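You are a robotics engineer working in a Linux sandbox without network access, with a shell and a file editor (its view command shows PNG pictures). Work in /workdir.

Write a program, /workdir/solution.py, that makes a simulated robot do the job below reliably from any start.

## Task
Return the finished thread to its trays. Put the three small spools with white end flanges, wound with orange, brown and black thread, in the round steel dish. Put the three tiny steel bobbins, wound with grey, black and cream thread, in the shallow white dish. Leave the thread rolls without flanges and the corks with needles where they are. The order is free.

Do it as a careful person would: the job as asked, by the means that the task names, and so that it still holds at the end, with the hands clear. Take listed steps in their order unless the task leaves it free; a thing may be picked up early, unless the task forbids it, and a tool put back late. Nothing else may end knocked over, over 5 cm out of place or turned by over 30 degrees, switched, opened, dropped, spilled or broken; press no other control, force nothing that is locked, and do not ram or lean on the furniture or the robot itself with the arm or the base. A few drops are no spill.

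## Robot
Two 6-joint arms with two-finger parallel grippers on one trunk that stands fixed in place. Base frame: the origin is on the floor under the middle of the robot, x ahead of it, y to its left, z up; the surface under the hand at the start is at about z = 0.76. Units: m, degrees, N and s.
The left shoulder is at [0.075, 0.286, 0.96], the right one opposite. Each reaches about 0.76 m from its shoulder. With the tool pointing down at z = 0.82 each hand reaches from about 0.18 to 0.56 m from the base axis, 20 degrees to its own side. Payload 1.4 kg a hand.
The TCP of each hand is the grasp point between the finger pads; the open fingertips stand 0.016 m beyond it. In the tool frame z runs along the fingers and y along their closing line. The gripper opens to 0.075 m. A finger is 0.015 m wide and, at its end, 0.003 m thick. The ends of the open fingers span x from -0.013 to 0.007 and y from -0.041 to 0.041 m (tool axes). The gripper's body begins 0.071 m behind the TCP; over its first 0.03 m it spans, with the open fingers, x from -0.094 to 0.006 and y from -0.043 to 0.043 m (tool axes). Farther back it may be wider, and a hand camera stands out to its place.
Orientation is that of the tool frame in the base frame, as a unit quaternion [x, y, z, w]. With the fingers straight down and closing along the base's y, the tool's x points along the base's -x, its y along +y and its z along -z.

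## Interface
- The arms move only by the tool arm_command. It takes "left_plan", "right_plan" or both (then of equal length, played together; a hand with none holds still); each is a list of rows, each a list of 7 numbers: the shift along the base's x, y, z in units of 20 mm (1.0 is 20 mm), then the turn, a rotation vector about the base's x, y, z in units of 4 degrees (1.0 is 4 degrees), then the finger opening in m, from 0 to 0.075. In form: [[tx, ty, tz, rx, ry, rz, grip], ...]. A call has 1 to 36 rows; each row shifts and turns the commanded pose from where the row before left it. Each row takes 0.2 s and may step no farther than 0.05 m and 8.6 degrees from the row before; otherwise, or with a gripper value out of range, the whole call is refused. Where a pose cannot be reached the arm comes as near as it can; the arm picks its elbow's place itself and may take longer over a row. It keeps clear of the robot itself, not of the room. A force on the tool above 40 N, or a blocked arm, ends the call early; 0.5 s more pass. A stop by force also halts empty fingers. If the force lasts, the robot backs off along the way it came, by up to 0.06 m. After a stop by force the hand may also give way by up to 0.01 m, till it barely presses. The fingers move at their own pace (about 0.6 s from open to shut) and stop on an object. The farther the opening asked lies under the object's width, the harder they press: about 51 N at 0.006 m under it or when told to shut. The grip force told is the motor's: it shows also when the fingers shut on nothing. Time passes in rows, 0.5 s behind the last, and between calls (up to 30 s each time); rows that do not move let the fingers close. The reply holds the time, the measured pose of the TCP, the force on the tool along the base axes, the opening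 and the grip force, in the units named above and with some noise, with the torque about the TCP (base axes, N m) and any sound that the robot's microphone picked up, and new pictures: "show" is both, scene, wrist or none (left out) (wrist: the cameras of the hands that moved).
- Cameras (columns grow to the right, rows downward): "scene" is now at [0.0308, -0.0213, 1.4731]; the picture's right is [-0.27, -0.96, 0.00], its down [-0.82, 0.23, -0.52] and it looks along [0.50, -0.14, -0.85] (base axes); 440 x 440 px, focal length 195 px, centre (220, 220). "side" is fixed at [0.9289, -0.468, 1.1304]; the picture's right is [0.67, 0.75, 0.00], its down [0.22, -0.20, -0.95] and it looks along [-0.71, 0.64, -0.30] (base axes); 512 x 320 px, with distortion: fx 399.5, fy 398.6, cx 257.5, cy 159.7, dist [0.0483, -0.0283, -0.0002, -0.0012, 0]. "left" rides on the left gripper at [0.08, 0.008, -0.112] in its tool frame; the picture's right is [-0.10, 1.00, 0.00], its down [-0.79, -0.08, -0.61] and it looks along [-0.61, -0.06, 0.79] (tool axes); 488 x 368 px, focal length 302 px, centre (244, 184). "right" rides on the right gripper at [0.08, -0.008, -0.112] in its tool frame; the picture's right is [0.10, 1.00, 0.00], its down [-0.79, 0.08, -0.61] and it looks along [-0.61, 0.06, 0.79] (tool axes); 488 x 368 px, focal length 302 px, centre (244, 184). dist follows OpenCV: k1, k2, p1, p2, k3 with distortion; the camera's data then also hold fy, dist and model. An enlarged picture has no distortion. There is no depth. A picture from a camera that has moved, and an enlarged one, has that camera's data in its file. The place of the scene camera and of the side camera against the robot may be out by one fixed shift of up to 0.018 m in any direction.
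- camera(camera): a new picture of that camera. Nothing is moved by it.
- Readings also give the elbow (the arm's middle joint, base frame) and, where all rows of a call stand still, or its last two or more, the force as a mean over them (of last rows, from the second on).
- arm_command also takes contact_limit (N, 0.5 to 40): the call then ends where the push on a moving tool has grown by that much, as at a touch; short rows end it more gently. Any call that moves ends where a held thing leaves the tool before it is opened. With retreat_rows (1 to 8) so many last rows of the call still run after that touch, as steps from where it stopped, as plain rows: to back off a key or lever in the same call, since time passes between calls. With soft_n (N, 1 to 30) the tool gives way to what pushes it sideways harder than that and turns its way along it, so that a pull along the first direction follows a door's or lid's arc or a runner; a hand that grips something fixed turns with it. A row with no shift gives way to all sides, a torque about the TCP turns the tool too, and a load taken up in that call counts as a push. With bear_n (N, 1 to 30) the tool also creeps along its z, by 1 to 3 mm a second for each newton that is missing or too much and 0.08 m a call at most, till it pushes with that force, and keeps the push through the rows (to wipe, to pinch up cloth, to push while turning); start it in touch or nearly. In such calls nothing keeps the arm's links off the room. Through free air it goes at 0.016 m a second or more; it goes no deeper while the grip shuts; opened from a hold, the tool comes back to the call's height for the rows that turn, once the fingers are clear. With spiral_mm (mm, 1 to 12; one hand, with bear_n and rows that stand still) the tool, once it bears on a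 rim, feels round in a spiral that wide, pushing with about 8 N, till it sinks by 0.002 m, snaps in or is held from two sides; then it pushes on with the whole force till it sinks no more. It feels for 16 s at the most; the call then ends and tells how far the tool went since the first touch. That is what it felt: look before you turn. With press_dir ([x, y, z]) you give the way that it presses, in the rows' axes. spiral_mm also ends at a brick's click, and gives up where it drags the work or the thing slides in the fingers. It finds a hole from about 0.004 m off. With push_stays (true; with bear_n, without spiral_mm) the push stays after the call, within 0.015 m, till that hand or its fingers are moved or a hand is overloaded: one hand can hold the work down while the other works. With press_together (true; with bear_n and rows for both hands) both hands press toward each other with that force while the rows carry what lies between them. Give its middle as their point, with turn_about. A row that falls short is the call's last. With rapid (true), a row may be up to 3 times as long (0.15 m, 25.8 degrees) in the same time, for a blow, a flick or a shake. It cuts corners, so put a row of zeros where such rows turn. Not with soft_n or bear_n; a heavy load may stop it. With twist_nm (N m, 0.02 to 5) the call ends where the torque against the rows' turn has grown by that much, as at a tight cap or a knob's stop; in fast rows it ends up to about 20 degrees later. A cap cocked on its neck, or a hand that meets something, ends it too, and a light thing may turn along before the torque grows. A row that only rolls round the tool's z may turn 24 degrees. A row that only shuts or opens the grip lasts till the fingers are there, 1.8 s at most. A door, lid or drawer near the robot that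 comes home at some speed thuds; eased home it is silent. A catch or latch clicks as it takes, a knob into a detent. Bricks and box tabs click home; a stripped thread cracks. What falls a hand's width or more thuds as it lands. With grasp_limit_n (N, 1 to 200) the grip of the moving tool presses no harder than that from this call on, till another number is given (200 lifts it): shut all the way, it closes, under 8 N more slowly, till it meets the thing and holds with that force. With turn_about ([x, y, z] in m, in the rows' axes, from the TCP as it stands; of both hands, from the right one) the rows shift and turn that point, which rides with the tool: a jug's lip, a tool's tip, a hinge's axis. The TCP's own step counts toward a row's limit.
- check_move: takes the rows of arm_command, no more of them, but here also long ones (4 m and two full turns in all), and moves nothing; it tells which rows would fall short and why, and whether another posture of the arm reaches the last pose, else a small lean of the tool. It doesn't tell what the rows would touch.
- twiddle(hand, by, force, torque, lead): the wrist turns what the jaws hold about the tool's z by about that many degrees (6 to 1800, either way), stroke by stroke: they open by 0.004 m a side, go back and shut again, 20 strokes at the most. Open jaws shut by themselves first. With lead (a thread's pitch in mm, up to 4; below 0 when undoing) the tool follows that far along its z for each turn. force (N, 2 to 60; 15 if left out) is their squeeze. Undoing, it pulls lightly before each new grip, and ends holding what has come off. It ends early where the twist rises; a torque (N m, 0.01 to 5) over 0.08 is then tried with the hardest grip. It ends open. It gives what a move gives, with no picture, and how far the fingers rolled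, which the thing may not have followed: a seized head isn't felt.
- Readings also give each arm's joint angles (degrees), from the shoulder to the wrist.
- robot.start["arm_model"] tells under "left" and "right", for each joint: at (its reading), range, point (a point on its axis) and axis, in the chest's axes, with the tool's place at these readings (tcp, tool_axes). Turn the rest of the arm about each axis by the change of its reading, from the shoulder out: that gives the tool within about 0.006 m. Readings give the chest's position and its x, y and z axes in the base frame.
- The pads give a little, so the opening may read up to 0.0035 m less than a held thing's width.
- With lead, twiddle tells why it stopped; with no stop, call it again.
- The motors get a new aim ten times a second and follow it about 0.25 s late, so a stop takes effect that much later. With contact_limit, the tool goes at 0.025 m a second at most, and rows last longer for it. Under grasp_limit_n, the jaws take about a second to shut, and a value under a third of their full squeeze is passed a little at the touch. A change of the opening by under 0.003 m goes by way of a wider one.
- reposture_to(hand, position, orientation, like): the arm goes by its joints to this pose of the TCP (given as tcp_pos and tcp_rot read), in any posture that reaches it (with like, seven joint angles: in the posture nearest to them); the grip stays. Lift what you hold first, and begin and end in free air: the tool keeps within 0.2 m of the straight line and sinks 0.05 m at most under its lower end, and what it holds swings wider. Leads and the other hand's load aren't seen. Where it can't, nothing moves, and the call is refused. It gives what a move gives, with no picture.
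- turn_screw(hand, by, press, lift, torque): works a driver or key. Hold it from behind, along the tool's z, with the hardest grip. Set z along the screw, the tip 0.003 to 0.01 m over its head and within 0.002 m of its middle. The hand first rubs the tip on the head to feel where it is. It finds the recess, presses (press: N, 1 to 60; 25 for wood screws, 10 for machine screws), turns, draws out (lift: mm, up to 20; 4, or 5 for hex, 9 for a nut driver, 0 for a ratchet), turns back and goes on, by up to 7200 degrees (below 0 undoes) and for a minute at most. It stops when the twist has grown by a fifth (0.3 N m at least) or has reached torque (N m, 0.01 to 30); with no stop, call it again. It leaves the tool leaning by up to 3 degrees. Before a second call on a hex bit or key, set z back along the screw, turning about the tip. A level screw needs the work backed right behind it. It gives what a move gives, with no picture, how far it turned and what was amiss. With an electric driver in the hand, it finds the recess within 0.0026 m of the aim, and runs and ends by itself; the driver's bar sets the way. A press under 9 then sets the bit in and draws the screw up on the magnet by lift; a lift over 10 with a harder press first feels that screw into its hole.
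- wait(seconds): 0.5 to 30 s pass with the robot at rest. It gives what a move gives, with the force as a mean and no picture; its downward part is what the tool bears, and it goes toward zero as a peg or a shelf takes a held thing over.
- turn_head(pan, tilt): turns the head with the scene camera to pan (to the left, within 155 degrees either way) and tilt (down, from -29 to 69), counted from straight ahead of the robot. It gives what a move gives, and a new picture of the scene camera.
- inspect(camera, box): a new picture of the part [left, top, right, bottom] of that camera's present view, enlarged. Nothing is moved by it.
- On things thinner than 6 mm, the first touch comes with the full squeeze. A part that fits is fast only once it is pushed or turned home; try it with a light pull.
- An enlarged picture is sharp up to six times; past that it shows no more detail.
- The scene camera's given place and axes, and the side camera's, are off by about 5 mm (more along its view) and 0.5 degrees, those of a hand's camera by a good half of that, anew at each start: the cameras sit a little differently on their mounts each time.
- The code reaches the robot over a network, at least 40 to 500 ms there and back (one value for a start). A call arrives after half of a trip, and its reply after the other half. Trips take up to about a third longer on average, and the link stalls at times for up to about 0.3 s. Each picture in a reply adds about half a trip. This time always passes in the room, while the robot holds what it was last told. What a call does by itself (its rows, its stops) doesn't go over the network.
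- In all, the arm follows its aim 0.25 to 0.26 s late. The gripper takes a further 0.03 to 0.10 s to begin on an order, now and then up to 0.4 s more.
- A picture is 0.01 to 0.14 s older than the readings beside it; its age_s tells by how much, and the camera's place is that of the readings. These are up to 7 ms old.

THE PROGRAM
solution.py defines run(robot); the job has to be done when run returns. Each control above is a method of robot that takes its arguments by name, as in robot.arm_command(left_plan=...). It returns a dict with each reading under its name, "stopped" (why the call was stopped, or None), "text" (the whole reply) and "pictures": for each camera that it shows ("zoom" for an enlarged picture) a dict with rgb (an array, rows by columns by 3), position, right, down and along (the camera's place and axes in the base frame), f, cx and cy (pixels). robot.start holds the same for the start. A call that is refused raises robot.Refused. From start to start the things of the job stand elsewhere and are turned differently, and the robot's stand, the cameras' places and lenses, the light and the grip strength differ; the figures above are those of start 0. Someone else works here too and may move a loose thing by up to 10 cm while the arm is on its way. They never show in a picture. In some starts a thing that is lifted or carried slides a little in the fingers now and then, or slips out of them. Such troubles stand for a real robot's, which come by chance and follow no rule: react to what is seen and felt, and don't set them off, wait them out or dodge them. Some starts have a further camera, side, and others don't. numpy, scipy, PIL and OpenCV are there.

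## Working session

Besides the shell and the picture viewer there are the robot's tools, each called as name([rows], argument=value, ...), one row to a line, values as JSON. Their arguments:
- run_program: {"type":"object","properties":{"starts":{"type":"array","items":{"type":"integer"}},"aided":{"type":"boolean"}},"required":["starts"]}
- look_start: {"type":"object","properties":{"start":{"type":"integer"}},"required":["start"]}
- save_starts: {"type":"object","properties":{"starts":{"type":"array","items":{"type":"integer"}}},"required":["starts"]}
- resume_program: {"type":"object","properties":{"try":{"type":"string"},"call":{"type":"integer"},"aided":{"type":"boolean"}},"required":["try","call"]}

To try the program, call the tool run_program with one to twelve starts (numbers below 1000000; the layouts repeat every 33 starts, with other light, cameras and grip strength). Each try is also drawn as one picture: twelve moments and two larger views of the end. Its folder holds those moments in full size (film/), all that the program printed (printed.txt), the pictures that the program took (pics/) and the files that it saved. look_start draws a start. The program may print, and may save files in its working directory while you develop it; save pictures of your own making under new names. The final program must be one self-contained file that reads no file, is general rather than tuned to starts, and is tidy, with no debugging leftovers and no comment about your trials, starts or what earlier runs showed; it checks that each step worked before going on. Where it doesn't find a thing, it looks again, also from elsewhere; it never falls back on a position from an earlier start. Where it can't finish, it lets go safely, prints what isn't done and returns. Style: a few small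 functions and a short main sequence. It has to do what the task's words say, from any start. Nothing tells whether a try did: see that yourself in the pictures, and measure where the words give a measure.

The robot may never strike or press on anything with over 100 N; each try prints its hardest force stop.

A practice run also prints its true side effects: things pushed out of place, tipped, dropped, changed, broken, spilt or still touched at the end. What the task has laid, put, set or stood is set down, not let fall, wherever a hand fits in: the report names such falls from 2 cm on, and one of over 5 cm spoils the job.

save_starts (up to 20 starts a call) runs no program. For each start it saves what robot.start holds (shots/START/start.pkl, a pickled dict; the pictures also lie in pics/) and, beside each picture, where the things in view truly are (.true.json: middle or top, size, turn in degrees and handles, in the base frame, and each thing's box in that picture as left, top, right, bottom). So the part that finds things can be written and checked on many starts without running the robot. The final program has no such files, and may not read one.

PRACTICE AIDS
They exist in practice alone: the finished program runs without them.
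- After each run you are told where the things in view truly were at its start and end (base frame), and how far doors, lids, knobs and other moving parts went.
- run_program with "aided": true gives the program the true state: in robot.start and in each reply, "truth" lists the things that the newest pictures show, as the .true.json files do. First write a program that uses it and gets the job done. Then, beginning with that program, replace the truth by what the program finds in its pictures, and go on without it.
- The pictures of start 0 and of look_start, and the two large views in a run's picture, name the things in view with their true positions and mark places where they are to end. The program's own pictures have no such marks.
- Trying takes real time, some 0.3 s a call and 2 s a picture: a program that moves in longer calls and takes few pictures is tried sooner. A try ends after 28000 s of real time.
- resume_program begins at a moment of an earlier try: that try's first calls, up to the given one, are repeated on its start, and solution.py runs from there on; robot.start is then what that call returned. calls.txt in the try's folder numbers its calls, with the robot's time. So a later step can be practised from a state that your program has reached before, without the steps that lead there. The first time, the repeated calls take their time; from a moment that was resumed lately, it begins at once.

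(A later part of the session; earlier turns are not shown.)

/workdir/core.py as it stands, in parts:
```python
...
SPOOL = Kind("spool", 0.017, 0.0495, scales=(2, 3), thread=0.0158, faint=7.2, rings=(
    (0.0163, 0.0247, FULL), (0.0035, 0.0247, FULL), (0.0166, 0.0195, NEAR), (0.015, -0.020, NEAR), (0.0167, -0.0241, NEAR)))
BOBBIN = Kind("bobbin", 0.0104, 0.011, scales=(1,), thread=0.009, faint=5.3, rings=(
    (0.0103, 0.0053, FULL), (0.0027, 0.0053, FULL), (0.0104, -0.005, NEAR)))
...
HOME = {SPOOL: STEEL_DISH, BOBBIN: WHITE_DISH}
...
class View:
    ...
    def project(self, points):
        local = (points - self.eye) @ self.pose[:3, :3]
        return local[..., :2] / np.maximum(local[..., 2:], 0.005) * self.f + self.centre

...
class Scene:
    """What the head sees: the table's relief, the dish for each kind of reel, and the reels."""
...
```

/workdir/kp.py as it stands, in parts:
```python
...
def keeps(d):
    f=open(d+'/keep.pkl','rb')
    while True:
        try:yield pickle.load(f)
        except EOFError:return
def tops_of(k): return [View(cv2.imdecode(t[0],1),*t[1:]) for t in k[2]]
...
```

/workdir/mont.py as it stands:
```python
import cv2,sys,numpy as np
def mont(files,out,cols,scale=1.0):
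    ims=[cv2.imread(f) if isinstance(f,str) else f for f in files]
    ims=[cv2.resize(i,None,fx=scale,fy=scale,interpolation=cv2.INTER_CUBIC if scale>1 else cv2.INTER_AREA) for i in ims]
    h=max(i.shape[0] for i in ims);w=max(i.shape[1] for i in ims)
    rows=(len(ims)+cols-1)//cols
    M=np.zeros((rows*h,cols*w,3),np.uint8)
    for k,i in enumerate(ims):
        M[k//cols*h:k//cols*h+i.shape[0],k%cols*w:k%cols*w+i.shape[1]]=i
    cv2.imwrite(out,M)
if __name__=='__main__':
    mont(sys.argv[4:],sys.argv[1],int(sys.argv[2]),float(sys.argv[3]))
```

```bash
cd /workdir && sed -n 700,1041p core.py
```

```text
        lowest = [carried(pose, points)[..., 2].min(axis=-1) - floor for points in (hull, gripper(opening))]
        lift = np.abs(x[..., 2]) + 0.004 - np.minimum(*lowest)
        pose = raised(pose, lift)
        slope = np.abs((tool @ load.axis)[..., 2])
        cost = (0.5 * tight(room.leeway(pose, opening)) + tight(room.clearance(carried(pose, hull)) + 0.003)
                + hand.strain(raised(pose, 0.06)) + ((lowest[0] + lift) / 0.007) ** 2
                + np.minimum(slope ** 2, 1 - slope ** 2) * load.kind.length / 0.005 + 2 * norm(x[..., 4:]) ** 2
                + beyond(norm(x[..., :2]), radius - load.kind.radius, 0.002) + 6 * (0.6 - norm(x[..., :2]) / radius).clip(0))
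        if len(others) == 1:
            cost += norm(x[..., :2] - others[0]) / 0.01 - 2.5 * load.kind.radius / 0.01
        return Plan(site, pose, opening, cost + DETOUR * (site.kind == BARE_TABLE))

    return plan(best_of(lambda x: -plan(x).cost, [radius / 2.5, radius / 2.5, 0.004, 1.2, 0.35, 0.3], 1000, 12)[0])


def in_hand(reel, pose):
    tool = attitude(pose)
    return replace(reel, centre=(reel.centre - pose[:3]) @ tool * [1, 0, 1], axis=reel.axis @ tool)


def choose_release(hand, scene, room, load, origin=None):
    """Into the load's dish; onto a bare spot if it has to be wiped off, or if only the other hand gets to the dish."""
    spot = room.bare_spot()
    direct = plan_release(hand, scene, room, load, spot if hand.sticky else scene.dishes[load.kind])
    if direct.cost < DETOUR or origin is not None and spot.covers(origin, 0.03):
        return direct
    return min(direct, plan_release(hand, scene, room, load, spot), key=lambda plan: plan.cost)


def choose_grasp(hands, scene, room, reel, history):
    """The hand and grasp that make taking the reel and putting it down the easiest; a new grasp before a tried one."""
    options = []
    heading = np.arctan2(reel.axis[1], reel.axis[0] + 1e-9) % (np.pi / 2)
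    for hand in hands:
        for yaw in heading + np.arange(-2, 2) * np.pi / 2:
            grasp = plan_grasp(hand, room, reel, yaw)
            grasp.cost += 3 * sum(norm((old.pose - grasp.pose)[:4] * [1, 1, 1, 0.03]) < 0.015 for old in history)
            options.append((hand, grasp))
    options = sorted(options, key=lambda option: option[1].cost)[:5]
    costs = [grasp.cost + choose_release(hand, scene, room, in_hand(reel, grasp.pose), reel.centre).cost for hand, grasp in options]
    return options[np.argmin(costs)]


def choose_reel(scene, history):
    """The next reel to fetch, if any: the least tried one, spools first and from near to far.
    A match needs the more proof, the fuller its set is by the deliveries and by what is seen in the dish."""
    def tries(reel):
        return sum(reel.covers(plan.thing.centre, 0) for plan in history)

    def proof(reel):
        return reel.score - 0.5 * tries(reel)

    reels = []
    for kind in HOME:
        for rank, reel in enumerate(sorted(scene.strays(kind), key=proof, reverse=True)):
            doubts = sum(rank + count >= COUNT for count in (scene.delivered[kind], scene.count(kind)))
            if proof(reel) > (0, LIKELY, CERTAIN)[doubts] and tries(reel) < (TRIES if reel.score > LIKELY else 1):
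                reels.append(reel)
    return min(reels, key=lambda reel: (reel.score < LIKELY, tries(reel), reel.kind != SPOOL, reel.centre[0]), default=None)


# ---------------------------------------------------------------- moving

class Hand:
    """An arm and its gripper. Poses are true ones: the readings, corrected by what the hand's camera saw."""

    def __init__(self, robot, side):
        self.robot, self.side, self.reading = robot, side, robot.start
        self.shoulder = np.r_[robot.start["arm_model"][side]["point"][0][:2], 0] + robot.start["chest position"]
        self.offset, self.skew = self.usual = np.zeros(3), Rotation.identity()
        self.opening, self.load, self.sticky, self.anchored = self.width, None, False, False
        self.mount = self.find_mount(View.of(robot.start["pictures"][side]))

    @property
    def width(self):
        return min(self.reading[f"{self.side}_gripper_width"], 0.075)

    @property
    def tool(self):
        rotation = self.skew * Rotation.from_quat(self.reading[f"{self.side}_tcp_rot"])
        return frame(rotation.as_matrix(), self.offset + self.reading[f"{self.side}_tcp_pos"])

    @property
    def pose(self):
        return np.r_[self.tool[:3, 3], Rotation.from_matrix(self.tool[:3, :3] @ DOWN).as_euler("ZXY")]

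    def find_mount(self, view):
        """Where the camera sits on the tool, from where it sees the fingers."""
        view = view.moved(np.linalg.inv(self.tool))
        edge = segments(subdivided(FINGER_EDGE + [0, self.width / 2, 0], 0.002))
        edges = np.r_[edge, edge * [1, -1, 1]]
        shift, _ = best_of(lambda x: view.agreement(edges + x[:, None]), [0.003] * 3, 1500)
        return frame(position=-shift) @ view.pose

    def stretch(self, pose):
        """How much farther elbow and wrist let the arm stretch at a pose, the wrist's roll and the arm's direction."""
        tool = self.skew.inv().as_matrix() @ attitude(pose)
        wrist = pose[..., :3] - self.offset + tool @ WRIST - self.shoulder
        outward = unit(wrist * [1, 1, 0])
        aside = np.cross(UP, outward)
        hinge = unit(np.cross(aside, tool[..., 2]))
        link = np.cross(hinge, aside)
        arm = wrist - 0.074 * link - 0.02 * outward
        bend = np.arcsin(unit(arm)[..., 2]) - np.arcsin(dot(link, outward))
        slack = 0.516 * np.cos(np.maximum(bend - 0.14, 0.2)) - norm(arm)
        return slack, np.arccos(dot(hinge, tool[..., 0]).clip(-1, 1)), outward

    def strain(self, pose):
        """The cost of a pose that takes the arm to its limits or its camera too low."""
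        slack, roll, _ = self.stretch(pose)
        camera_height = attitude(pose)[..., 2, :] @ self.mount[:3, 3]
        return (beyond(0.035, slack, 0.025) + beyond(0.01, slack, 0.003) + beyond(roll, 1.83, 0.05)
                + beyond(np.abs(pose[..., 3]), 2.6, 0.05) + beyond(0.062, camera_height, 0.014))

    def reachable(self, path):
        """The path, drawn in where it would overstretch the arm; further in the midst of a turn."""
        slack, _, outward = self.stretch(path)
        turning = np.abs(path[:, 3] - path[[0, -1], 3:4]).min(axis=0).clip(0, 1)
        return path + np.minimum(slack - 0.025 * turning, 0)[:, None] * outward @ np.eye(3, 6)

    def command(self, rows, **options):
        plan = {f"{self.side}_plan": [[*map(float, row), float(self.opening)] for row in rows]}
        self.reading = self.robot.arm_command(**plan, grasp_limit_n=8, **options)
        if self.load and self.width < 0.003:
            self.load, self.sticky = None, False
            raise Trouble("the fingers are empty")
        if self.reading["stopped"]:
            raise Trouble(f"the {self.side} arm was stopped: {self.reading['stopped']}")

    def grip(self, opening):
        self.opening = opening
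        self.command(np.zeros((3, 6)))

    def let_go(self):
        """Open, draw back and feel that the fingers are empty. A load that clung before is wiped off on the table."""
        load, self.load = self.load, None
        self.grip(min(self.width + 0.009, 0.075))
        if self.sticky:
            self.wipe()
        self.shift(raised(backed(self.pose, 0.045), 0.012), tries=1)
        self.grip(0)
        self.sticky = self.width > 0.005
        if self.sticky:
            self.load = load
            raise Trouble(f"the {load.kind.name} clings to a finger")

    def wipe(self):
        pressed, stroke = raised(self.pose, -0.012), 0.024 * unit(self.tool[:2, 1]) @ np.eye(2, 6)
        self.opening = min(self.width + 0.025, 0.075)
        self.move(pressed, pressed + stroke, pressed - stroke, raised(pressed, 0.012), step=0.008)

    def move(self, *goals, step=0.03):
        """Go through the goals, and end with a fading wiggle that frees the joints from their friction."""
        scale = np.repeat([1, 0.3], 3)
        path = subdivided(np.array([self.pose, *goals]) * scale, step) / scale
        path[1:] = self.reachable(path)[1:]
        turns = Rotation.from_matrix(attitude(path[1:]) @ np.swapaxes(attitude(path[:-1]), 1, 2))
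        outward = self.stretch(path[-1])[2]
        wiggle = np.outer(np.diff([0, 0, 1.1, -1.1, 0.85, -0.7, 0.55, -0.4, 0]), WIGGLE @ [outward, np.cross(UP, outward), UP])
        rows = np.r_[np.c_[np.diff(path[:, :3], axis=0), turns.as_rotvec(degrees=True)], wiggle] / np.repeat([0.02, 4], 3)
        for first in range(0, len(rows), 36):
            self.command(rows[first:first + 36])

    def shift(self, goal, tolerance=0.002, tries=2):
        """Go slowly to the goal without turning; tells what is still missing."""
        for _ in range(tries):
            if norm((goal - self.pose)[:3]) > tolerance:
                self.move(np.r_[goal[:3], self.pose[3:]], step=0.008)
        return (goal - self.pose)[:3]

    def lower(self, goal):
        """Go down to the goal in short steps; back up at once if something holds the hand."""
        start = self.pose
        for point in (*subdivided(np.array([start, np.r_[goal[:3], start[3:]]]), 0.019)[1:], goal):
            missing = self.shift(point, tries=1)
            if norm(missing) > 0.008:
                self.shift(start - np.pad(missing, (0, 3)), tries=1)
                raise Trouble("something is in the fingers' way")

    def travel(self, room, goal):
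        """Rise as far as needed to clear what is on the way, then go over the goal."""
        body = np.concatenate([gripper(max(self.width, self.opening)), *self.held()])
        path = np.linspace(self.pose, goal, 25)
        path[:, 2] = max(goal[2], self.pose[2])
        while room.clearance(carried(self.reachable(path), body)).min() < 0.025 and path[0, 2] < TABLE + 0.14:
            path = raised(path, 0.005)
        self.shift(path[0], 0.008)
        self.move(path[-1])
        if norm((self.pose - path[-1])[:3]) > 0.04:
            raise Trouble(f"the {self.side} arm does not get there")

    def held(self):
        return [self.load.surface(0.005)] if self.load else []

    def park(self):
        """Go up and aside, out of the head's view, and keep only the correction that the map gave."""
        (self.offset, self.skew), self.anchored = self.usual, False
        rest = np.array([0.33, np.copysign(0.37, self.shoulder[1]), TABLE + 0.13, 0, 0, 0])
        if self.pose[2] < TABLE + 0.075:
            self.shift(backed(self.pose, 0.03), tries=1)
        if norm((self.pose - rest)[:3]) > 0.04:
            self.move(np.r_[self.pose[:2], max(self.pose[2], rest[2]), self.pose[3:]], rest)
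        if norm((self.pose - rest)[:3]) > 0.04:
            self.reading = self.robot.reposture_to(hand=self.side, position=raised(rest, 0.02)[:3].tolist(), orientation=[0, 1, 0, 0])

    def correct(self, tool):
        """Take this for the tool's true frame, unless the readings cannot be that far out."""
        offset = self.offset + (tool - self.tool)[:3, 3]
        skew = Rotation.from_matrix(tool[:3, :3] @ self.tool[:3, :3].T) * self.skew
        if norm(offset) > 0.036 or skew.magnitude() > np.radians(12):
            raise Trouble("the hand's camera does not know this place")
        self.offset, self.skew = offset, skew

    def look(self):
        """A new picture, with the camera's place in tool axes."""
        self.command(np.zeros((1, 6)), show="wrist")
        view = replace(View.of(self.reading["pictures"][self.side]), pose=self.mount)
        return replace(view, clear=view.uncovered([*gripper_parts(self.width)[:3], *self.held()], 7))

    def locate(self, scene, view):
        """Correct the hand's pose by where a view lies in the map, if it is clearly found there."""
        located = scene.located(view.moved(self.tool))
        if scene.likeness(located) > FAMILIAR:
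            with suppress(Trouble):
                self.correct(located.pose @ np.linalg.inv(self.mount))
                self.anchored, self.usual = True, (self.offset, self.skew)

    def align(self, thing, view):
        """Make sure that the thing is where the head saw it, and correct the hand's pose by its outline."""
        freedom, least = (0.007, 0.006, 0.05), thing.kind.likeness
        if thing.kind in HOME:
            freedom = (0.003, 0.0005, 0) if self.anchored else (0.006, 0.003, 0)
            least += 0.2 * (thing.score < LIKELY)
        views = [view.shrunk(scale).moved(self.tool) for scale in thing.kind.scales]
        seen = fitted(thing, views, *freedom, 1600, carried(self.pose, WRIST)[0])
        if seen.score < least:
            raise Trouble(f"the {thing.kind.name} is not where it was")
        self.correct(twist([*np.cross(seen.axis, thing.axis), *thing.centre]) @ frame(position=-seen.centre) @ self.tool)

    def aim_at(self, scene, thing):
        view = self.look()
        if thing.kind not in HOME.values():
            self.locate(scene, view)
        if thing.kind != BARE_TABLE:
            self.align(thing, view)


# ---------------------------------------------------------------- the job

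def pick_up(hand, scene, room, grasp):
    reel, near = grasp.thing, backed(grasp.pose, 0.03)
    hand.opening = grasp.opening
    hand.travel(room, raised(near, 0.04))
    for height in (0.04, 0.01):
        hand.move(raised(near, height))
        hand.aim_at(scene, reel)
    hand.shift(backed(grasp.pose, 2 * reel.extent(UP) + 0.002), 0.0015)
    hand.aim_at(scene, reel)
    hand.shift(backed(grasp.pose, 2 * reel.extent(UP) + 0.001), 0.002)
    hand.lower(grasp.pose)
    hand.load = in_hand(reel, hand.pose)
    hand.grip(0)
    sizes = np.array([2 * reel.kind.radius, reel.kind.length, 2 * hand.load.extent(CLOSING)])
    if np.abs(sizes - hand.width).min() > 0.005:
        hand.let_go()
        raise Trouble(f"the fingers did not close on the {reel.kind.name}")


def put_down(hand, scene, room, release):
    hand.travel(room, raised(release.pose, 0.045))
    for height in (0.045, 0.03):
        hand.move(raised(release.pose, height), step=0.015)
        hand.aim_at(scene, release.thing)
    for height in (0.025, 0):
        hand.shift(raised(release.pose, height), tries=1)
    hand.shift(np.r_[hand.pose[:2], release.pose[2:]], 0.008, tries=1)
    if norm((hand.pose - release.pose)[:3]) > 0.016:
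        raise Trouble(f"the {hand.load.kind.name} does not get down")
    hand.let_go()


def look_around(head, hands, history):
    """Survey the table; from further outlooks while a reel is missing and none is clearly seen to fetch."""
    def promise(scene):
        reel = choose_reel(scene, history)
        return reel.score if reel else not scene.shortfall()

    for hand in hands:
        hand.park()
    delivered = {kind: sum(plan.thing.kind == dish for plan in history) for kind, dish in HOME.items()}
    scenes, all_delivered = [], min(delivered.values()) >= COUNT
    for outlook in OUTLOOKS:
        with suppress(Trouble):
            scenes.append(scene := head.survey(*outlook, delivered))
            if any(hand.load for hand in hands) or promise(scene) > LIKELY or all_delivered and not scene.shortfall():
                return scene
    if not scenes:
        raise Trouble("the dishes are not in sight")
    return max(scenes, key=promise)


def carry_one(hands, scene, history):
    """Put down the reel that a hand still holds, or else fetch the next one. Tells whether there was one."""
    hand, origin = max(hands, key=lambda hand: bool(hand.load)), None
    reel = None if hand.load else choose_reel(scene, history)
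    room = scene.room(reel)
    if reel:
        (hand, grasp), origin = choose_grasp(hands, scene, room, reel, history), reel.centre
        history.append(grasp)
        pick_up(hand, scene, room, grasp)
    if not hand.load:
        return False
    release = choose_release(hand, scene, room, hand.load, origin)
    put_down(hand, scene, room, release)
    history.append(release)
    return True


def stand_clear(hand, scene):
    """Leave what the hand still holds on the bare table, and take the hand away."""
    with suppress(Trouble, hand.robot.Refused):
        if hand.load:
            room = scene.room()
            put_down(hand, scene, room, plan_release(hand, scene, room, hand.load, room.bare_spot()))
    with suppress(Trouble, hand.robot.Refused):
        hand.park()


def run(robot):
    head, hands = Head(robot), [Hand(robot, side) for side in ("left", "right")]
    scene, history = None, []
    for _ in range(ROUNDS):
        try:
            scene = look_around(head, hands, history)
            if not carry_one(hands, scene, history):
                break
        except (Trouble, robot.Refused) as trouble:
            print(f"Looking again: {trouble}")
    for hand in hands:
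        stand_clear(hand, scene)
    shortfall = scene.shortfall() if scene else "the dishes were not found"
    print(f"Not done: {shortfall}" if shortfall else "Done: all spools and bobbins are in their dishes")
```

```bash
cd /workdir && cat harness.py faults.py ed.py tr.sh; cat exp_head.py exp_seq.py; ls runs | tail -50
```

```text
# ================================================================ DEV HARNESS
import pickle as _pk, time as _time, traceback as _tb
np.set_printoptions(precision=1, suppress=True, linewidth=200)
_run = run
_STATE = dict(n=0, t=0, out=None)
def _say(*a):
    print('[%d %.0fs]' % (_STATE['n'], _STATE['t']), *a, file=_STATE['out'], flush=True)
def _p(pose): return np.r_[pose[:2] * 1e3, (pose[2] - TABLE) * 1e3, np.degrees(pose[3:])]
class _Rec:
    def __init__(s, robot):
        s.r, s.start, s.Refused, s.f = robot, robot.start, robot.Refused, open('log.pkl', 'wb')
        s.dump('start', {}, robot.start)
    def dump(s, name, kw, r):
        if isinstance(r, dict):
            r = dict(r); r['pictures'] = {k: {a: b for a, b in v.items() if a != 'rgb'} for k, v in r.get('pictures', {}).items()}
            _STATE['t'] = r.get('time_s', _STATE['t'])
        _pk.dump((name, kw, r), s.f); s.f.flush()
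    def __getattr__(s, name):
        def call(**kw):
            _STATE['n'] += 1
            try: r = getattr(s.r, name)(**kw)
            except s.r.Refused as e:
                s.dump(name, kw, str(e)); _say('REFUSED', e); raise
            s.dump(name, kw, r)
            if r.get('stopped') or 'sound' in r['text'] or 'short' in r['text']: _say('NOTE', r.get('stopped'), [l for l in r['text'].split('\n') if 'sound' in l or 'short' in l])
            return r
        return call
def _wrap(owner, name, after):
    f = owner[name] if isinstance(owner, dict) else getattr(owner, name)
    def g(*a, **k):
        r = f(*a, **k); after(r, *a, **k); return r
    owner.__setitem__(name, g) if isinstance(owner, dict) else setattr(owner, name, g)
def _th(t): return '%s%s%s %.2f' % (t.kind.name[:2], _p(np.r_[t.centre]), 'U' if abs(t.axis[2]) > .9 else '%d/%d' % (np.degrees(np.arctan2(t.axis[1], t.axis[0])) % 180, np.degrees(np.arcsin(t.axis[2]))), t.score)
_wrap(Head, 'survey', lambda r, *a: _say('SCENE', a[1:3], ' | '.join(_th(t) for t in [*r.dishes.values(), *r.reels])))
_wrap(globals(), 'choose_grasp', lambda r, *a: _say('GRASP', r[0].side, _p(r[1].pose), 'open %.0f cost %.1f' % (r[1].opening * 1e3, r[1].cost)))
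_wrap(globals(), 'plan_release', lambda r, h, *a: h.load and _say('RELEASE', r.thing.kind.name, _p(r.pose), 'cost %.1f' % r.cost))
_wrap(Hand, 'locate', lambda r, h, *a: _say('  look', '%.2f' % a[0].likeness(a[1].moved(h.tool)), 'off', h.offset * 1e3, 'skew', h.skew.as_rotvec(degrees=True), 'at', _p(h.pose)))
_wrap(Hand, 'shift', lambda r, h, g, *a, **k: _say('  shift z%.0f' % ((g[2] - TABLE) * 1e3), (_p(h.pose) - _p(g))[:3], 'F', h.reading[h.side + '_force']))
_wrap(Hand, 'grip', lambda r, h, o: _say('  grip %.1f -> %.1f' % (o * 1e3, h.width * 1e3), _p(h.pose)))
_wrap(globals(), 'fitted', lambda r, t, v, *a, **k: v[0].clear is not None and _say('  fit', t.kind.name, (r.centre - t.centre) * 1e3, '%.2f %.2f' % (r.score, v[0].support(r))))
_wrap(Trouble, '__init__', lambda r, s, *a: 'know this' in a[0] or _say('TROUBLE', *a))
def _plain(t): return t and (t.kind.name, t.centre, t.axis, t.score)
def _keep(*a): _pk.dump(a, _STATE['keep']); _STATE['keep'].flush()
_wrap(Head, 'survey', lambda r, *a: _keep('scene', _STATE['n'], [(cv2.imencode('.png', t.rgb)[1], t.pose, t.f, t.centre) for t in r.tops], [_plain(t) for t in [*r.dishes.values(), *r.reels]]))
_aim = Hand.aim_at
def _aim_at(h, scene, thing, *a, **k):
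    _keep('aim', _STATE['n'] + 1, h.side, h.mount, h.offset, h.skew.as_rotvec(), _plain(h.load), _plain(thing))
    return _aim(h, scene, thing, *a, **k)
Hand.aim_at = _aim_at
def run(robot):
    _STATE['keep'] = open('keep.pkl', 'wb')
    _STATE['out'] = open('dev.txt', 'w')
    try: _run(_Rec(robot))
    except Exception: print(_tb.format_exc())


# ================================================================ DEV FAULTS (practice of the recovery paths)
_F = dict(rng=None, carries=0, picks=0, puts=0)
_travel, _pick, _put, _run2 = Hand.travel, pick_up, put_down, run
def _travel_f(h, room, goal):
    if h.load:
        _F['carries'] += 1
        if _F['carries'] in _F['drops']:
            part = _F['rng'].uniform(0, 0.8)
            _travel(h, room, np.r_[(h.pose + part * (goal - h.pose))[:2], goal[2], h.pose[3:]])
            _say('FAULT drop', h.load.kind.name, _p(h.pose)); print('FAULT drop', h.load.kind.name, _p(h.pose))
            h.reading = h.robot.arm_command(**{h.side + '_plan': [[0, 0, 0, 0, 0, 0, min(0.075, h.width + 0.012)]] * 3})
    _travel(h, room, goal)
Hand.travel = _travel_f
def _away():
    a = _F['rng'].uniform(0, 6.28)
    return _F['rng'].uniform(0.02, 0.08) * np.array([np.cos(a), np.sin(a), 0])
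def pick_up(hand, scene, room, grasp):
    _F['picks'] += 1
    if _F['picks'] == _F['ghost']:
        d = _away(); _say('FAULT ghost', d * 1e3); print('FAULT ghost', d * 1e3)
        grasp = replace(grasp, thing=replace(grasp.thing, centre=grasp.thing.centre + d), pose=grasp.pose + np.pad(d, (0, 3)))
    _pick(hand, scene, room, grasp)
def put_down(hand, scene, room, release):
    _F['puts'] += 1
    if _F['puts'] == _F['dish']:
        d = _away(); d[0] = -abs(d[0]); _say('FAULT dish', d * 1e3); print('FAULT dish', d * 1e3)
        release = replace(release, thing=replace(release.thing, centre=release.thing.centre + d), pose=release.pose + np.pad(d, (0, 3)))
    if _F['puts'] == _F['sticky']:
        hand.sticky = True; print('FAULT sticky'); raise Trouble('FAULT sticky')
    _put(hand, scene, room, release)
def run(robot):
    rng = _F['rng'] = np.random.default_rng(int(robot.start['pictures']['scene']['rgb'].sum()))
    _F.update(drops=[rng.integers(1, 5), rng.integers(6, 9)], ghost=rng.integers(1, 8), dish=rng.integers(1, 8), sticky=rng.integers(5, 14))
    _run2(robot)
def edit(*pairs,f='core.py'):
    s=open(f).read()
    for a,b in zip(pairs[::2],pairs[1::2]):
        assert s.count(a)==1,(s.count(a),a)
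        s=s.replace(a,b)
    open(f,'w').write(s)
def between(a,b,new,f='core.py'):
    s=open(f).read();assert s.count(a)==1,(s.count(a),a);i=s.index(a);j=s.index(b,i+1) if b else len(s)
    open(f,'w').write(s[:i]+new+s[j:])
for r in "$@"; do echo == $r; grep -v "shift z13[0-9] \[0. 0. 0" runs/$r/dev.txt | grep -v SCENE | grep -B${B:-3} TROUBLE | cut -c1-${W:-200}; done
import numpy as np
def run(robot):
    def go(rows, lim=8, show='wrist'):
        r = robot.arm_command(left_plan=np.float64(rows).tolist(), grasp_limit_n=lim, show=show)
        print(np.round(np.sum(rows, axis=0)[:3] * 20), rows[-1][6], lim, '->', r['left_gripper_width'], r['left_finger_force'], r['left_tcp_pos'], r['left_force'], [(t['centre'], t['yaw'], t['tilt']) for t in r['truth'] if t['name'] == 'bobbin' and t['centre'] != [0.372, -0.1, 0.766] and t['centre'][1] < 0.05], r['stopped'])
        return r
    z = lambda g, n=3: [[0] * 6 + [g]] * n
    np.set_printoptions(precision=1, suppress=True, linewidth=200)
    def seq(g, lim, n, wide=0.029):
        v = []
        for i in range(n):
            a = robot.arm_command(left_plan=z(wide, 1), grasp_limit_n=8)
            r = robot.arm_command(left_plan=z(g), grasp_limit_n=lim)
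            v.append('%.1f/%.0f/%.1f' % (r['left_gripper_width'] * 1e3, r['left_finger_force'], np.linalg.norm(np.subtract(r['left_tcp_pos'], a['left_tcp_pos'])) * 1e3))
            if abs(r['left_gripper_width'] - .0111) > .0007: break
        print(g, lim, *v)
        return abs(r['left_gripper_width'] - .0111) <= .0007
019_start5340
019_start6406
019_start7518
019_start8633
019_start9748
020_start252939
020_start265222
020_start44593
020_start469625
020_start486691
020_start549334
020_start583767
020_start611033
020_start798089
020_start839014
021_start114064
021_start150728
021_start187396
021_start249788
021_start40749
021_start693746
021_start77390
021_start816786
021_start836053
021_start981622
022_start262866
022_start326554
022_start36445
022_start387000
022_start463244
022_start510206
022_start745092
022_start918885
023_start0
023_start12
023_start18
023_start19
023_start28
023_start4
023_start7
023_start9
024_start463244
025_start463244
026_start463244
027_start463244
028_start463244
029_start463244
030_start463244
031_start463244
032_start463244
```

```bash
cd /workdir && cat kp.py rl.py t33.py t49.py; grep -v "shift z" runs/022_start262866/dev.txt | grep -v "  look\|  fit\|  grip" | cut -c1-420
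```

```text
from rl import *
from core import *
import core,sys,time
from mont import mont
np.set_printoptions(precision=1,suppress=True,linewidth=200)
KN={k.name:k for k in (SPOOL,BOBBIN,STEEL_DISH,WHITE_DISH,BARE_TABLE)}
TK={'thread spool':SPOOL,'bobbin':BOBBIN,'bobbin dish':STEEL_DISH,'button dish':WHITE_DISH}
def th(t): return t and Thing(KN[t[0]],*t[1:])
def keeps(d):
    f=open(d+'/keep.pkl','rb')
    while True:
        try:yield pickle.load(f)
        except EOFError:return
def tops_of(k): return [View(cv2.imdecode(t[0],1),*t[1:]) for t in k[2]]
def aims(run):
    d,L=load(run)
    for k in keeps(d):
        if k[0]=='scene': sc=k;continue
        _,n,side,mount,off,skew,ld,thing=k
        if n>=len(L) or side not in L[n][2]['pictures']: continue
        h=Hand.__new__(Hand);h.side,h.reading,h.mount,h.offset,h.skew,h.load=side,pic(L,n),mount,off,Rotation.from_rotvec(skew),th(ld)
        h.command=lambda *a,**k:None;h.shoulder=np.array([.06,.3 if side=='left' else -.3,.96])
        yield n,sc,h,th(thing)
def view_of(h):
    view=replace(View.of(h.reading['pictures'][h.side]),pose=h.mount)
    view.clear=view.uncovered([*gripper_parts(h.width)[:3],*h.held()],7)
    return view.moved(h.tool)
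def draw(v,things,cols=((0,0,255),(0,255,0)),text='',sc=1):
    im=cv2.resize(v.rgb[...,::-1],None,fx=sc,fy=sc,interpolation=cv2.INTER_CUBIC)
    if v.clear is not None: cv2.drawContours(im,[c*sc for c in cv2.findContours(np.uint8(v.clear),cv2.RETR_LIST,cv2.CHAIN_APPROX_SIMPLE)[0]],-1,(255,100,0),1)
    for t,c in zip(things,list(cols)+[cols[-1]]*20):
        for p in v.drawn(t.outline(v.eye))[0]: cv2.circle(im,tuple(int(x) for x in p*sc),1,c,-1)
    cv2.putText(im,text,(4,im.shape[0]-8),0,.55,(0,255,255),1)
    return im
def truth(L,a,b):
    T={}
    for n in range(max(a,0),b+1):
        for t in L[n][2].get('truth',[]):
            if t['name'] in TK: T[t['name'],tuple(np.round(np.array(t['centre'])/.004))]=t
    o=[]
    for t in T.values():
        y=np.radians(t['yaw']+90);tl=np.radians(t['tilt'])
        o.append(Thing(TK[t['name']],np.array(t['centre']),np.array([np.cos(y)*np.sin(tl),np.sin(y)*np.sin(tl),np.cos(tl)])))
    return o
import pickle,glob,cv2,numpy as np
def load(run):
    d=glob.glob(f'runs/{run}')[0];f=open(d+'/log.pkl','rb');L=[]
    while True:
        try:L.append(pickle.load(f))
        except EOFError:break
    files={k:iter(sorted(glob.glob(f'{d}/pics/*_{k}.png'),key=lambda p:int(p.split('/')[-1].split('_')[0]))) for k in('left','right','scene','side','zoom')}
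    for _,_,r in L:
        if isinstance(r,dict):
            for k,v in r['pictures'].items(): v['file']=next(files[k],None)
    return d,L
def pic(L,n):
    r=dict(L[n][2]);r['pictures']={k:dict(v,rgb=cv2.imread(v['file'])[...,::-1].copy()) for k,v in r['pictures'].items()}
    return r
from kp import *
ims=[]
for a in sys.argv[1:]:
    run,ns=a.split(':');d,L=load(run)
    for n in map(int,ns.split(',')):
        while not [k for k in L[n][2]['pictures'] if k in('left','right')]:n+=1
        im=list(pic(L,n)['pictures'].values())[0]['rgb'][...,::-1].copy();im=np.uint8(255*(im/255)**.7);cv2.putText(im,f'{run} {n}',(4,360),0,.55,(0,255,255),1);ims.append(im)
mont(ims,'v/a.png',3,1.2)
from kp import *
d,L=load(sys.argv[1])
for n in range(int(sys.argv[2]),int(sys.argv[3])+1):
    name,kw,r=L[n]
    if name!='arm_command': continue
    side='left' if 'left_plan' in kw else 'right';P=np.array(kw[side+'_plan'])
    print(n,side,len(P),'cmd',P[:,:3].sum(0)*20,P[:,3:6].sum(0)*4,'pos',np.array(r[side+'_tcp_pos'])*1e3,'eul',Rotation.from_matrix(Rotation.from_quat(r[side+'_tcp_rot']).as_matrix()@DOWN).as_euler('ZXY',degrees=True),'F',r[side+'_force'],'J',r[side+'_joint angles'])
    for t in r.get('truth',[]):
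        if t['name'] in('bobbin','button dish') and len(sys.argv)>4: print('    ',t['name'],t['centre'],t['yaw'],t['tilt'])
[20 14s] SCENE (40, 58) st[460.6 129.4  20.9]U 0.69 | wh[596.1 107.6  12. ]U 0.68 | sp[465.6  -3.   17. ]173/0 17.00 | sp[387.4  -3.1  17. ]172/0 13.77 | sp[530.6   1.4  17. ]175/0 12.79 | bo[ 426.6 -101.2    5.5]U 13.95 | bo[ 494.5 -104.5   10.4]14/0 12.56 | bo[ 530.1 -107.2   10.4]3/0 11.57
[20 14s] GRASP left [387.7  -1.   22.  -97.9  -0.   -1.3] open 65 cost 5.2
[32 72s] RELEASE steel dish [422.  140.1  41.3 -18.2  -0.3  -1.1] cost 0.3
[62 116s] SCENE (40, 58) st[460.5 129.4  21. ]U 0.66 | wh[596.2 107.6  12. ]U 0.69 | sp[465.6  -3.1  17. ]173/0 17.62 | sp[531.1   1.7  17. ]176/0 13.81 | sp[426.4 138.6  31. ]71/0 13.70 | bo[ 426.7 -101.3    5.5]U 15.82 | bo[ 494.6 -104.7   10.4]14/0 13.66 | bo[ 530.1 -107.2   10.4]2/0 11.09
[62 116s] GRASP left [462.2  -2.8  21.6  -5.9   0.8 -16.8] open 50 cost 0.9
[74 169s] RELEASE steel dish [457.5  92.9  42.8  17.3   4.1 -11. ] cost 2.2
[104 210s] SCENE (40, 58) st[460.5 129.4  21. ]U 0.61 | wh[596.2 107.6  12. ]U 0.69 | sp[458.7  94.   31. ]16/0 19.07 | sp[531.    1.6  17. ]176/0 15.70 | sp[426.3 138.6  31. ]71/0 12.51 | bo[ 494.5 -104.7   10.4]14/0 14.09 | bo[ 426.5 -101.3    5.5]U 13.93 | bo[ 530.1 -107.2   10.4]3/0 11.37
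[104 210s] GRASP left [526.9   2.2  21.6  -7.9  -0.9 -28.1] open 57 cost 4.7
[118 269s] RELEASE steel dish [485.3 155.6  45.2 -85.7   1.6 -20.8] cost 1.0
[120 276s] FAULT drop spool [505.3  82.   90.7  -7.3  -1.  -28.3]
[122 283s] TROUBLE the fingers are empty
[141 294s] SCENE (40, 58) st[460.4 129.5  21. ]U 0.56 | wh[596.1 107.6  12. ]U 0.64 | sp[453.1 100.   31. ]27/0 19.48 | sp[426.2 138.8  31. ]71/0 9.60 | bo[ 494.4 -104.6   10.4]15/0 13.90 | bo[ 426.7 -101.4    5.5]U 12.16 | bo[ 530.1 -107.3   10.4]2/0 11.63 | bo[509.8  89.3  24.4]86/0 6.80
[141 294s] GRASP left [425.  -94.6  18.8 -76.1  -0.  -23. ] open 36 cost 4.8
[150 343s] RELEASE white dish [573.4 116.8  30.7 -16.6   3.3 -27.1] cost 0.8
[180 386s] SCENE (40, 58) st[460.5 129.5  20.9]U 0.53 | wh[596.1 107.6  12. ]U 0.65 | sp[453.  100.1  31. ]27/0 19.68 | sp[426.2 138.6  31. ]71/0 10.09 | bo[582.3 117.1  14. ]U 18.12 | bo[ 494.6 -104.7   10.4]14/0 13.09 | bo[ 530.1 -107.2   10.4]3/0 10.76 | bo[509.7  89.4  24.4]86/0 7.30
[180 386s] GRASP right [ 493.  -100.    21.7  -75.5    1.6  -15.1] open 28 cost 4.0
[192 443s] RELEASE white dish [574.3  92.8  34.8 -67.1  36.9   1.9] cost 2.1
[221 482s] SCENE (40, 58) st[460.5 129.4  20.9]U 0.54 | wh[596.1 107.6  12. ]U 0.68 | sp[451.9  99.6  31. ]27/0 18.95 | sp[426.1 138.6  31. ]71/0 10.44 | bo[582.1 117.2  14. ]U 12.32 | bo[ 530.1 -107.3   10.4]3/0 11.38 | bo[591.8  96.9  18.9]42/0 9.39 | bo[509.8  89.2  24.4]86/0 6.91
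[221 482s] GRASP right [ 530.1 -107.7   22.2  -88.4    0.3   11.8] open 28 cost 4.1
[221 482s] FAULT ghost [18.2 32.5  0. ]
[224 509s] TROUBLE the bobbin is not where it was
[243 523s] SCENE (40, 58) st[460.5 129.5  21. ]U 0.56 | wh[596.2 107.6  12. ]U 0.68 | sp[452.8  99.9  31. ]27/0 17.84 | sp[426.3 138.6  31. ]71/0 10.21 | bo[582.1 117.1  14. ]U 13.50 | bo[ 530.2 -107.3   10.4]2/0 12.50 | bo[591.9  96.9  18.9]41/0 7.89
[243 523s] GRASP right [ 530.1 -113.2   22.    93.    -2.5  -20. ] open 28 cost 4.7
[254 580s] RELEASE white dish [570.  110.4  43.3 -70.1  37.1   7. ] cost 5.7
[254 580s] FAULT dish [-22.   18.3   0. ]
[286 631s] SCENE (40, 58) st[460.6 129.5  21. ]U 0.61 | wh[596.1 107.7  12. ]U 0.71 | sp[443.1 102.6  31. ]38/0 18.86 | sp[470.1 162.9  31. ]40/0 17.93 | sp[418.8 141.5  31. ]72/0 11.26 | bo[584.  114.4  18.9]20/0 16.83 | bo[592.5  96.1  14. ]U 5.39
[304 648s] SCENE (-40, 58) st[461.2 129.7  21. ]U 0.61 | wh[596.7 107.7  12. ]U 0.70 | sp[443.8 102.5  31. ]37/0 22.24 | sp[470.6 162.8  31. ]41/0 20.26 | sp[419.4 141.6  31. ]72/0 11.90 | bo[584.6 114.9  18.9]20/0 17.39 | bo[593.   96.8  18.9]42/0 10.33
[322 668s] SCENE (55, 66) st[460.3 129.7  21. ]U 0.65 | wh[596. 108.  12.]U 0.69 | sp[442.5 102.4  31. ]37/0 20.05 | sp[469.9 163.2  31. ]41/0 16.96 | sp[418.6 141.7  31. ]72/0 9.78 | bo[584.3 114.7  18.9]19/0 17.55 | bo[592.   97.   18.9]41/0 7.15
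[340 687s] SCENE (-55, 66) st[459.7 129.8  21. ]U 0.60 | wh[595.3 108.   12. ]U 0.71 | sp[442.  102.4  31. ]37/0 22.47 | sp[469.3 163.   31. ]41/0 19.29 | sp[418.  141.7  31. ]72/0 13.48 | bo[583.6 115.3  18.9]19/0 17.59 | bo[590.9  97.2  18.9]43/0 10.36
```

```bash
cd /workdir && ls runs/022_start262866 runs/022_start262866/film; grep -h "RELEASE white" runs/02[012]*/dev.txt runs/019*/dev.txt | sed 's/.*dish \[//; s/\]//' | awk '{print $3, $5, $6, $8}' | sort -n | tail -25; echo; grep -h "RELEASE steel" runs/02[012]*/dev.txt runs/019*/dev.txt | sed 's/.*dish \[//; s/\]//' | awk '{print $3, $5, $6, $8}' | sort -n | tail -12
```

```text
runs/022_start262866:
calls.txt
dev.txt
film
film.png
keep.pkl
log.pkl
pics
printed.txt
solution.py

runs/022_start262866/film:
00_0s.png
01_56s.png
02_96s.png
03_147s.png
04_207s.png
05_291s.png
06_383s.png
07_483s.png
08_625s.png
09_644s.png
10_667s.png
11_688s.png
36.1 41.1 0.4 3.7
36.2 -49.9 -16.1 7.0
36.2 26.9 7.8 1.5
36.3 -30.7 -23.2 1.2
36.4 18.6 6. 0.5
36.4 27.2 0.9 2.0
36.5 -0.1 0.4 0.3
36.6 3.5 3.8 0.4
36.7 -13.7 -7.4 0.6
36.7 32.2 0. 2.7
36.8 9. 4.1 0.4
36.9 -9.3 4. 0.5
36.9 26.4 -0.9 1.2
36.9 37.8 1.7 2.1
37.3 2.8 -4.7 0.2
37.4 -0.9 5.2 0.3
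37.5 -46.5 -7.6 3.4
37.5 17.1 1.2 0.5
37.6 28.1 7.9 0.8
37.6 35.7 -0.1 2.9
37.7 14.7 2.3 0.5
38.6 14.3 -24.5 0.9
39.7 -46.8 -10.6 5.6
42.5 -26.6 1.6 2.3
43.3 37.1 7. 5.7

46.5 14.2 -8.6 0.6
46.7 -22.8 -21. 2.6
46.7 5.6 -18.9 1.2
47.6 6. 0.3 0.5
49. -9.1 0.8 0.4
49.5 -8.5 -2.3 0.4
49.9 5.4 -1.3 0.4
50. 4.6 -0.4 0.5
50. 6.4 -0.6 0.4
50.1 5.4 -0. 0.4
55.8 -16.2 10. 4.9
56.1 -1.9 42.6 4.1
```

```bash
cd /workdir && grep -v "shift z" runs/022_start36445/dev.txt | grep -v "  look\|  fit\|  grip" | cut -c1-380
```

```text
[20 14s] SCENE (40, 58) st[403.9 129.8  21. ]U 0.72 | wh[540.1 110.7  12. ]U 0.80 | sp[411.5  -3.   17. ]174/0 20.44 | sp[476.8   3.1  17. ]177/0 12.64 | sp[332.8  -4.6  17. ]174/0 12.60 | bo[ 394.4 -100.7    5.5]U 14.46 | bo[ 442.5 -104.    10.4]15/0 12.42 | bo[ 478.2 -105.9   10.4]4/0 11.58
[20 14s] GRASP left [333.1  -1.8  21.6 -95.2  -0.3  -9.4] open 64 cost 4.3
[30 71s] RELEASE steel dish [379.5  97.8  40.4  53.1   0.1  -0.6] cost 0.3
[32 78s] FAULT drop spool [368.8  76.9  86.5 -95.3  -0.   -9.7]
[34 87s] TROUBLE the fingers are empty
[53 98s] SCENE (40, 58) st[404.  129.7  21.1]U 0.65 | wh[540.1 110.7  12. ]U 0.78 | sp[411.4  -2.9  17. ]174/0 19.20 | sp[476.7   3.   17. ]176/0 11.86 | bo[ 394.5 -100.8    5.5]U 15.10 | bo[ 442.5 -104.    10.4]15/0 12.14 | bo[ 478.1 -105.8   10.4]4/0 11.20
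[53 98s] GRASP left [408.7  -2.7  21.6  -3.   -0.8  -8.5] open 53 cost 1.2
[64 145s] RELEASE steel dish [437.2 125.4  42.6 -19.5   5.8  -4.5] cost 0.7
[73 170s] TROUBLE the spool does not get down
[93 183s] SCENE (40, 58) st[404.3 129.3  21. ]U 0.62 | wh[540.1 110.7  12. ]U 0.79 | sp[476.9   3.2  17. ]177/0 12.01 | bo[ 394.5 -100.8    5.5]U 14.43 | bo[ 442.4 -104.    10.4]16/0 10.81 | bo[ 478.3 -105.9   10.4]4/0 10.67
[93 183s] RELEASE steel dish [368.6 127.8  41.8 -34.2  -2.2  -5.8] cost 0.8
[122 233s] SCENE (40, 58) st[404.8 129.4  21. ]U 0.61 | wh[540.1 110.8  12. ]U 0.77 | sp[369.3 125.8  31. ]145/0 25.57 | sp[476.8   3.2  17. ]177/0 12.56 | bo[ 394.4 -100.7    5.5]U 15.11 | bo[ 442.5 -104.    10.4]15/0 11.74 | bo[ 478.2 -105.9   10.4]3/0 11.21
[122 233s] GRASP left [472.8   3.7  21.3  -7.3  -0.1 -26.5] open 55 cost 3.8
[137 295s] RELEASE steel dish [ 403.6  166.2   41.5 -124.4   -0.6  -17.1] cost 1.9
[167 342s] SCENE (40, 58) st[404.6 129.4  21. ]U 0.70 | wh[540.1 110.7  12. ]U 0.78 | sp[368.  111.7  31. ]131/0 20.81 | sp[433.7 160.   31. ]134/0 7.17 | bo[ 394.4 -100.7    5.5]U 15.31 | bo[ 442.6 -104.1   10.4]15/0 12.11 | bo[ 478.2 -105.8   10.4]4/0 11.06
[167 342s] GRASP left [389.5 -97.6  18.8 -32.5  -0.  -17.5] open 38 cost 3.9
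[176 390s] RELEASE white dish [ 525.9  105.6   34.3 -125.9   10.1   -8.1] cost 0.6
[206 435s] SCENE (40, 58) st[404.7 129.4  21. ]U 0.69 | wh[540.2 110.8  12. ]U 0.79 | sp[368.1 111.7  31. ]131/0 20.82 | sp[432.5 159.2  31. ]136/0 7.37 | bo[529.9 100.3  14. ]U 14.93 | bo[ 442.5 -104.    10.4]15/0 11.34 | bo[ 478.3 -105.9   10.4]4/0 11.34
[206 435s] GRASP left [440.4 -97.2  21.5 -73.9   0.9 -27.2] open 29 cost 4.6
[206 435s] FAULT ghost [-25.1 -21.1   0. ]
[209 463s] TROUBLE the bobbin is not where it was
[228 478s] SCENE (40, 58) st[404.7 129.4  20.9]U 0.72 | wh[540.1 110.7  12. ]U 0.78 | sp[368.  111.7  31. ]131/0 20.61 | sp[434.2 159.2  31. ]130/0 6.67 | bo[529.8 100.2  14. ]U 13.62 | bo[ 442.4 -104.    10.4]15/0 12.08 | bo[ 478.1 -105.9   10.4]3/0 9.53
[228 478s] GRASP right [ 478.2 -109.4   21.6   92.5   -0.    -7.4] open 27 cost 4.4
[240 534s] RELEASE white dish [526.2  92.6  42.5 149.2 -26.6   1.6] cost 2.3
[271 579s] SCENE (40, 58) st[404.7 129.4  20.9]U 0.72 | wh[540.2 110.8  12. ]U 0.77 | sp[368.  111.7  31. ]131/0 20.59 | sp[434.3 159.3  31. ]130/0 7.17 | bo[ 442.5 -104.1   10.4]15/0 11.05 | bo[535.4  97.8  14. ]U 10.98 | bo[541.9  75.1  18.9]110/0 5.27
[271 579s] GRASP right [ 443.1 -105.9   22.   105.6    0.2    0.4] open 29 cost 0.4
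[284 636s] RELEASE white dish [521.2 124.4  35.1 -62.6  32.1   1.4] cost 1.7
[284 636s] FAULT dish [-35.2  -0.3   0. ]
[286 643s] FAULT drop bobbin [459.  -31.9  83.  105.9  -2.1   1. ]
[288 652s] TROUBLE the fingers are empty
[307 664s] SCENE (40, 58) st[404.6 129.4  20.9]U 0.71 | wh[540.1 110.8  12. ]U 0.78 | sp[368.  111.7  31. ]131/0 21.31 | sp[433.6 159.9  31. ]133/0 7.94 | bo[391.8 -87.9   5.5]U 18.01 | bo[535.6  97.8  14. ]U 12.27 | bo[542.9  75.5  18.9]103/0 6.71
[307 664s] GRASP left [389.1 -82.9  18.8 -60.9   0.  -16.7] open 39 cost 3.8
[317 716s] RELEASE white dish [532.1 133.1  32.  -65.9   7.6 -17.9] cost 0.6
[347 758s] SCENE (40, 58) st[404.8 129.3  21. ]U 0.74 | wh[540.3 110.7  12. ]U 0.77 | sp[368.1 111.7  31. ]131/0 21.16 | sp[433.7 160.   31. ]134/0 8.57 | bo[532.5 114.5  14. ]U 11.26 | bo[535.8  94.6  14. ]U 8.39
[365 774s] SCENE (-40, 58) st[404.5 129.2  21. ]U 0.71 | wh[540.1 110.6  12. ]U 0.78 | sp[368.1 111.4  31. ]131/0 19.96 | sp[433.6 160.   31. ]134/0 7.68 | bo[532.2 114.5  14. ]U 12.73 | bo[535.5  94.5  14. ]U 11.05
[383 792s] SCENE (55, 66) st[403.9 128.9  21. ]U 0.67 | wh[539.5 110.6  12. ]U 0.73 | sp[367.6 111.6  31. ]131/0 20.20 | sp[432.  159.2  31. ]135/0 7.22 | bo[531.7 114.4  14. ]U 10.82 | bo[535.5  94.3  14. ]U 9.10
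[401 810s] SCENE (-55, 66) st[404.3 129.2  20.9]U 0.68 | wh[539.7 110.6  12. ]U 0.74 | sp[367.6 111.4  31. ]131/0 19.57 | sp[432.5 159.4  31. ]134/0 7.63 | bo[535.8  94.4  14. ]U 11.22 | bo[528.5 113.7  18.9]20/0 8.57
```

```bash
cd /workdir && cat > t72.py <<'E'
from kp import *
ims=[]
for a in sys.argv[1:]:
    run,ns=a.split(':');ns=list(map(int,ns.split(',')));first=None
    for k in keeps('runs/'+run):
        if k[0]!='scene':continue
        if first is None:first=tops_of(k)[0]
        if k[1] in ns:
            tops=tops_of(k);sc=Scene(tops,first,{SPOOL:0,BOBBIN:0})
            for kind in HOME: print(run,k[1],kind.name,[(np.round(r.centre[:2]*1e3).tolist(),round(float(r.score),1)) for r in sc.matches[kind][:6]])
            for t in tops:
                c=t.project(sc.dishes[SPOOL].centre).astype(int)
                ims.append(cv2.resize(t.rgb[c[1]-110:c[1]+110,c[0]-110:c[0]+110,::-1],None,fx=2,fy=2,interpolation=cv2.INTER_CUBIC))
mont(ims,'v/a.png',4,1)
E
python t72.py 022_start36445:53,93,122 022_start262866:141
```

```text
022_start36445 53 spool [([411.0, -3.0], 19.2), ([477.0, 3.0], 11.9), ([457.0, 132.0], 6.0), ([427.0, 162.0], 5.9), ([394.0, 195.0], 5.0), ([261.0, -66.0], 4.9)]
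022_start36445 53 bobbin [([394.0, -101.0], 15.1), ([442.0, -104.0], 12.1), ([478.0, -106.0], 11.2), ([254.0, -11.0], 5.4), ([532.0, 159.0], 5.1), ([267.0, -31.0], 4.7)]
022_start36445 93 spool [([477.0, 3.0], 12.0), ([423.0, 159.0], 6.0), ([434.0, 5.0], 5.8), ([452.0, 129.0], 5.2), ([305.0, -22.0], 5.1), ([261.0, -66.0], 4.9)]
022_start36445 93 bobbin [([394.0, -101.0], 14.4), ([442.0, -104.0], 10.8), ([478.0, -106.0], 10.7), ([254.0, -11.0], 5.3), ([533.0, 159.0], 5.0), ([254.0, 4.0], 4.8)]
022_start36445 122 spool [([369.0, 126.0], 25.6), ([477.0, 3.0], 12.6), ([433.0, 5.0], 5.6), ([304.0, -22.0], 5.3), ([261.0, -66.0], 5.2), ([453.0, 129.0], 5.1)]
022_start36445 122 bobbin [([394.0, -101.0], 15.1), ([442.0, -104.0], 11.7), ([478.0, -106.0], 11.2), ([644.0, -47.0], 5.4), ([267.0, 6.0], 5.2), ([533.0, 159.0], 5.0)]
022_start262866 141 spool [([453.0, 100.0], 19.5), ([426.0, 139.0], 9.6), ([490.0, 120.0], 5.2), ([414.0, 80.0], 5.1), ([503.0, 99.0], 4.8), ([468.0, 79.0], 4.3)]
022_start262866 141 bobbin [([494.0, -105.0], 13.9), ([427.0, -101.0], 12.2), ([530.0, -107.0], 11.6), ([510.0, 89.0], 6.8), ([323.0, -29.0], 5.4), ([589.0, 156.0], 4.8)]
```

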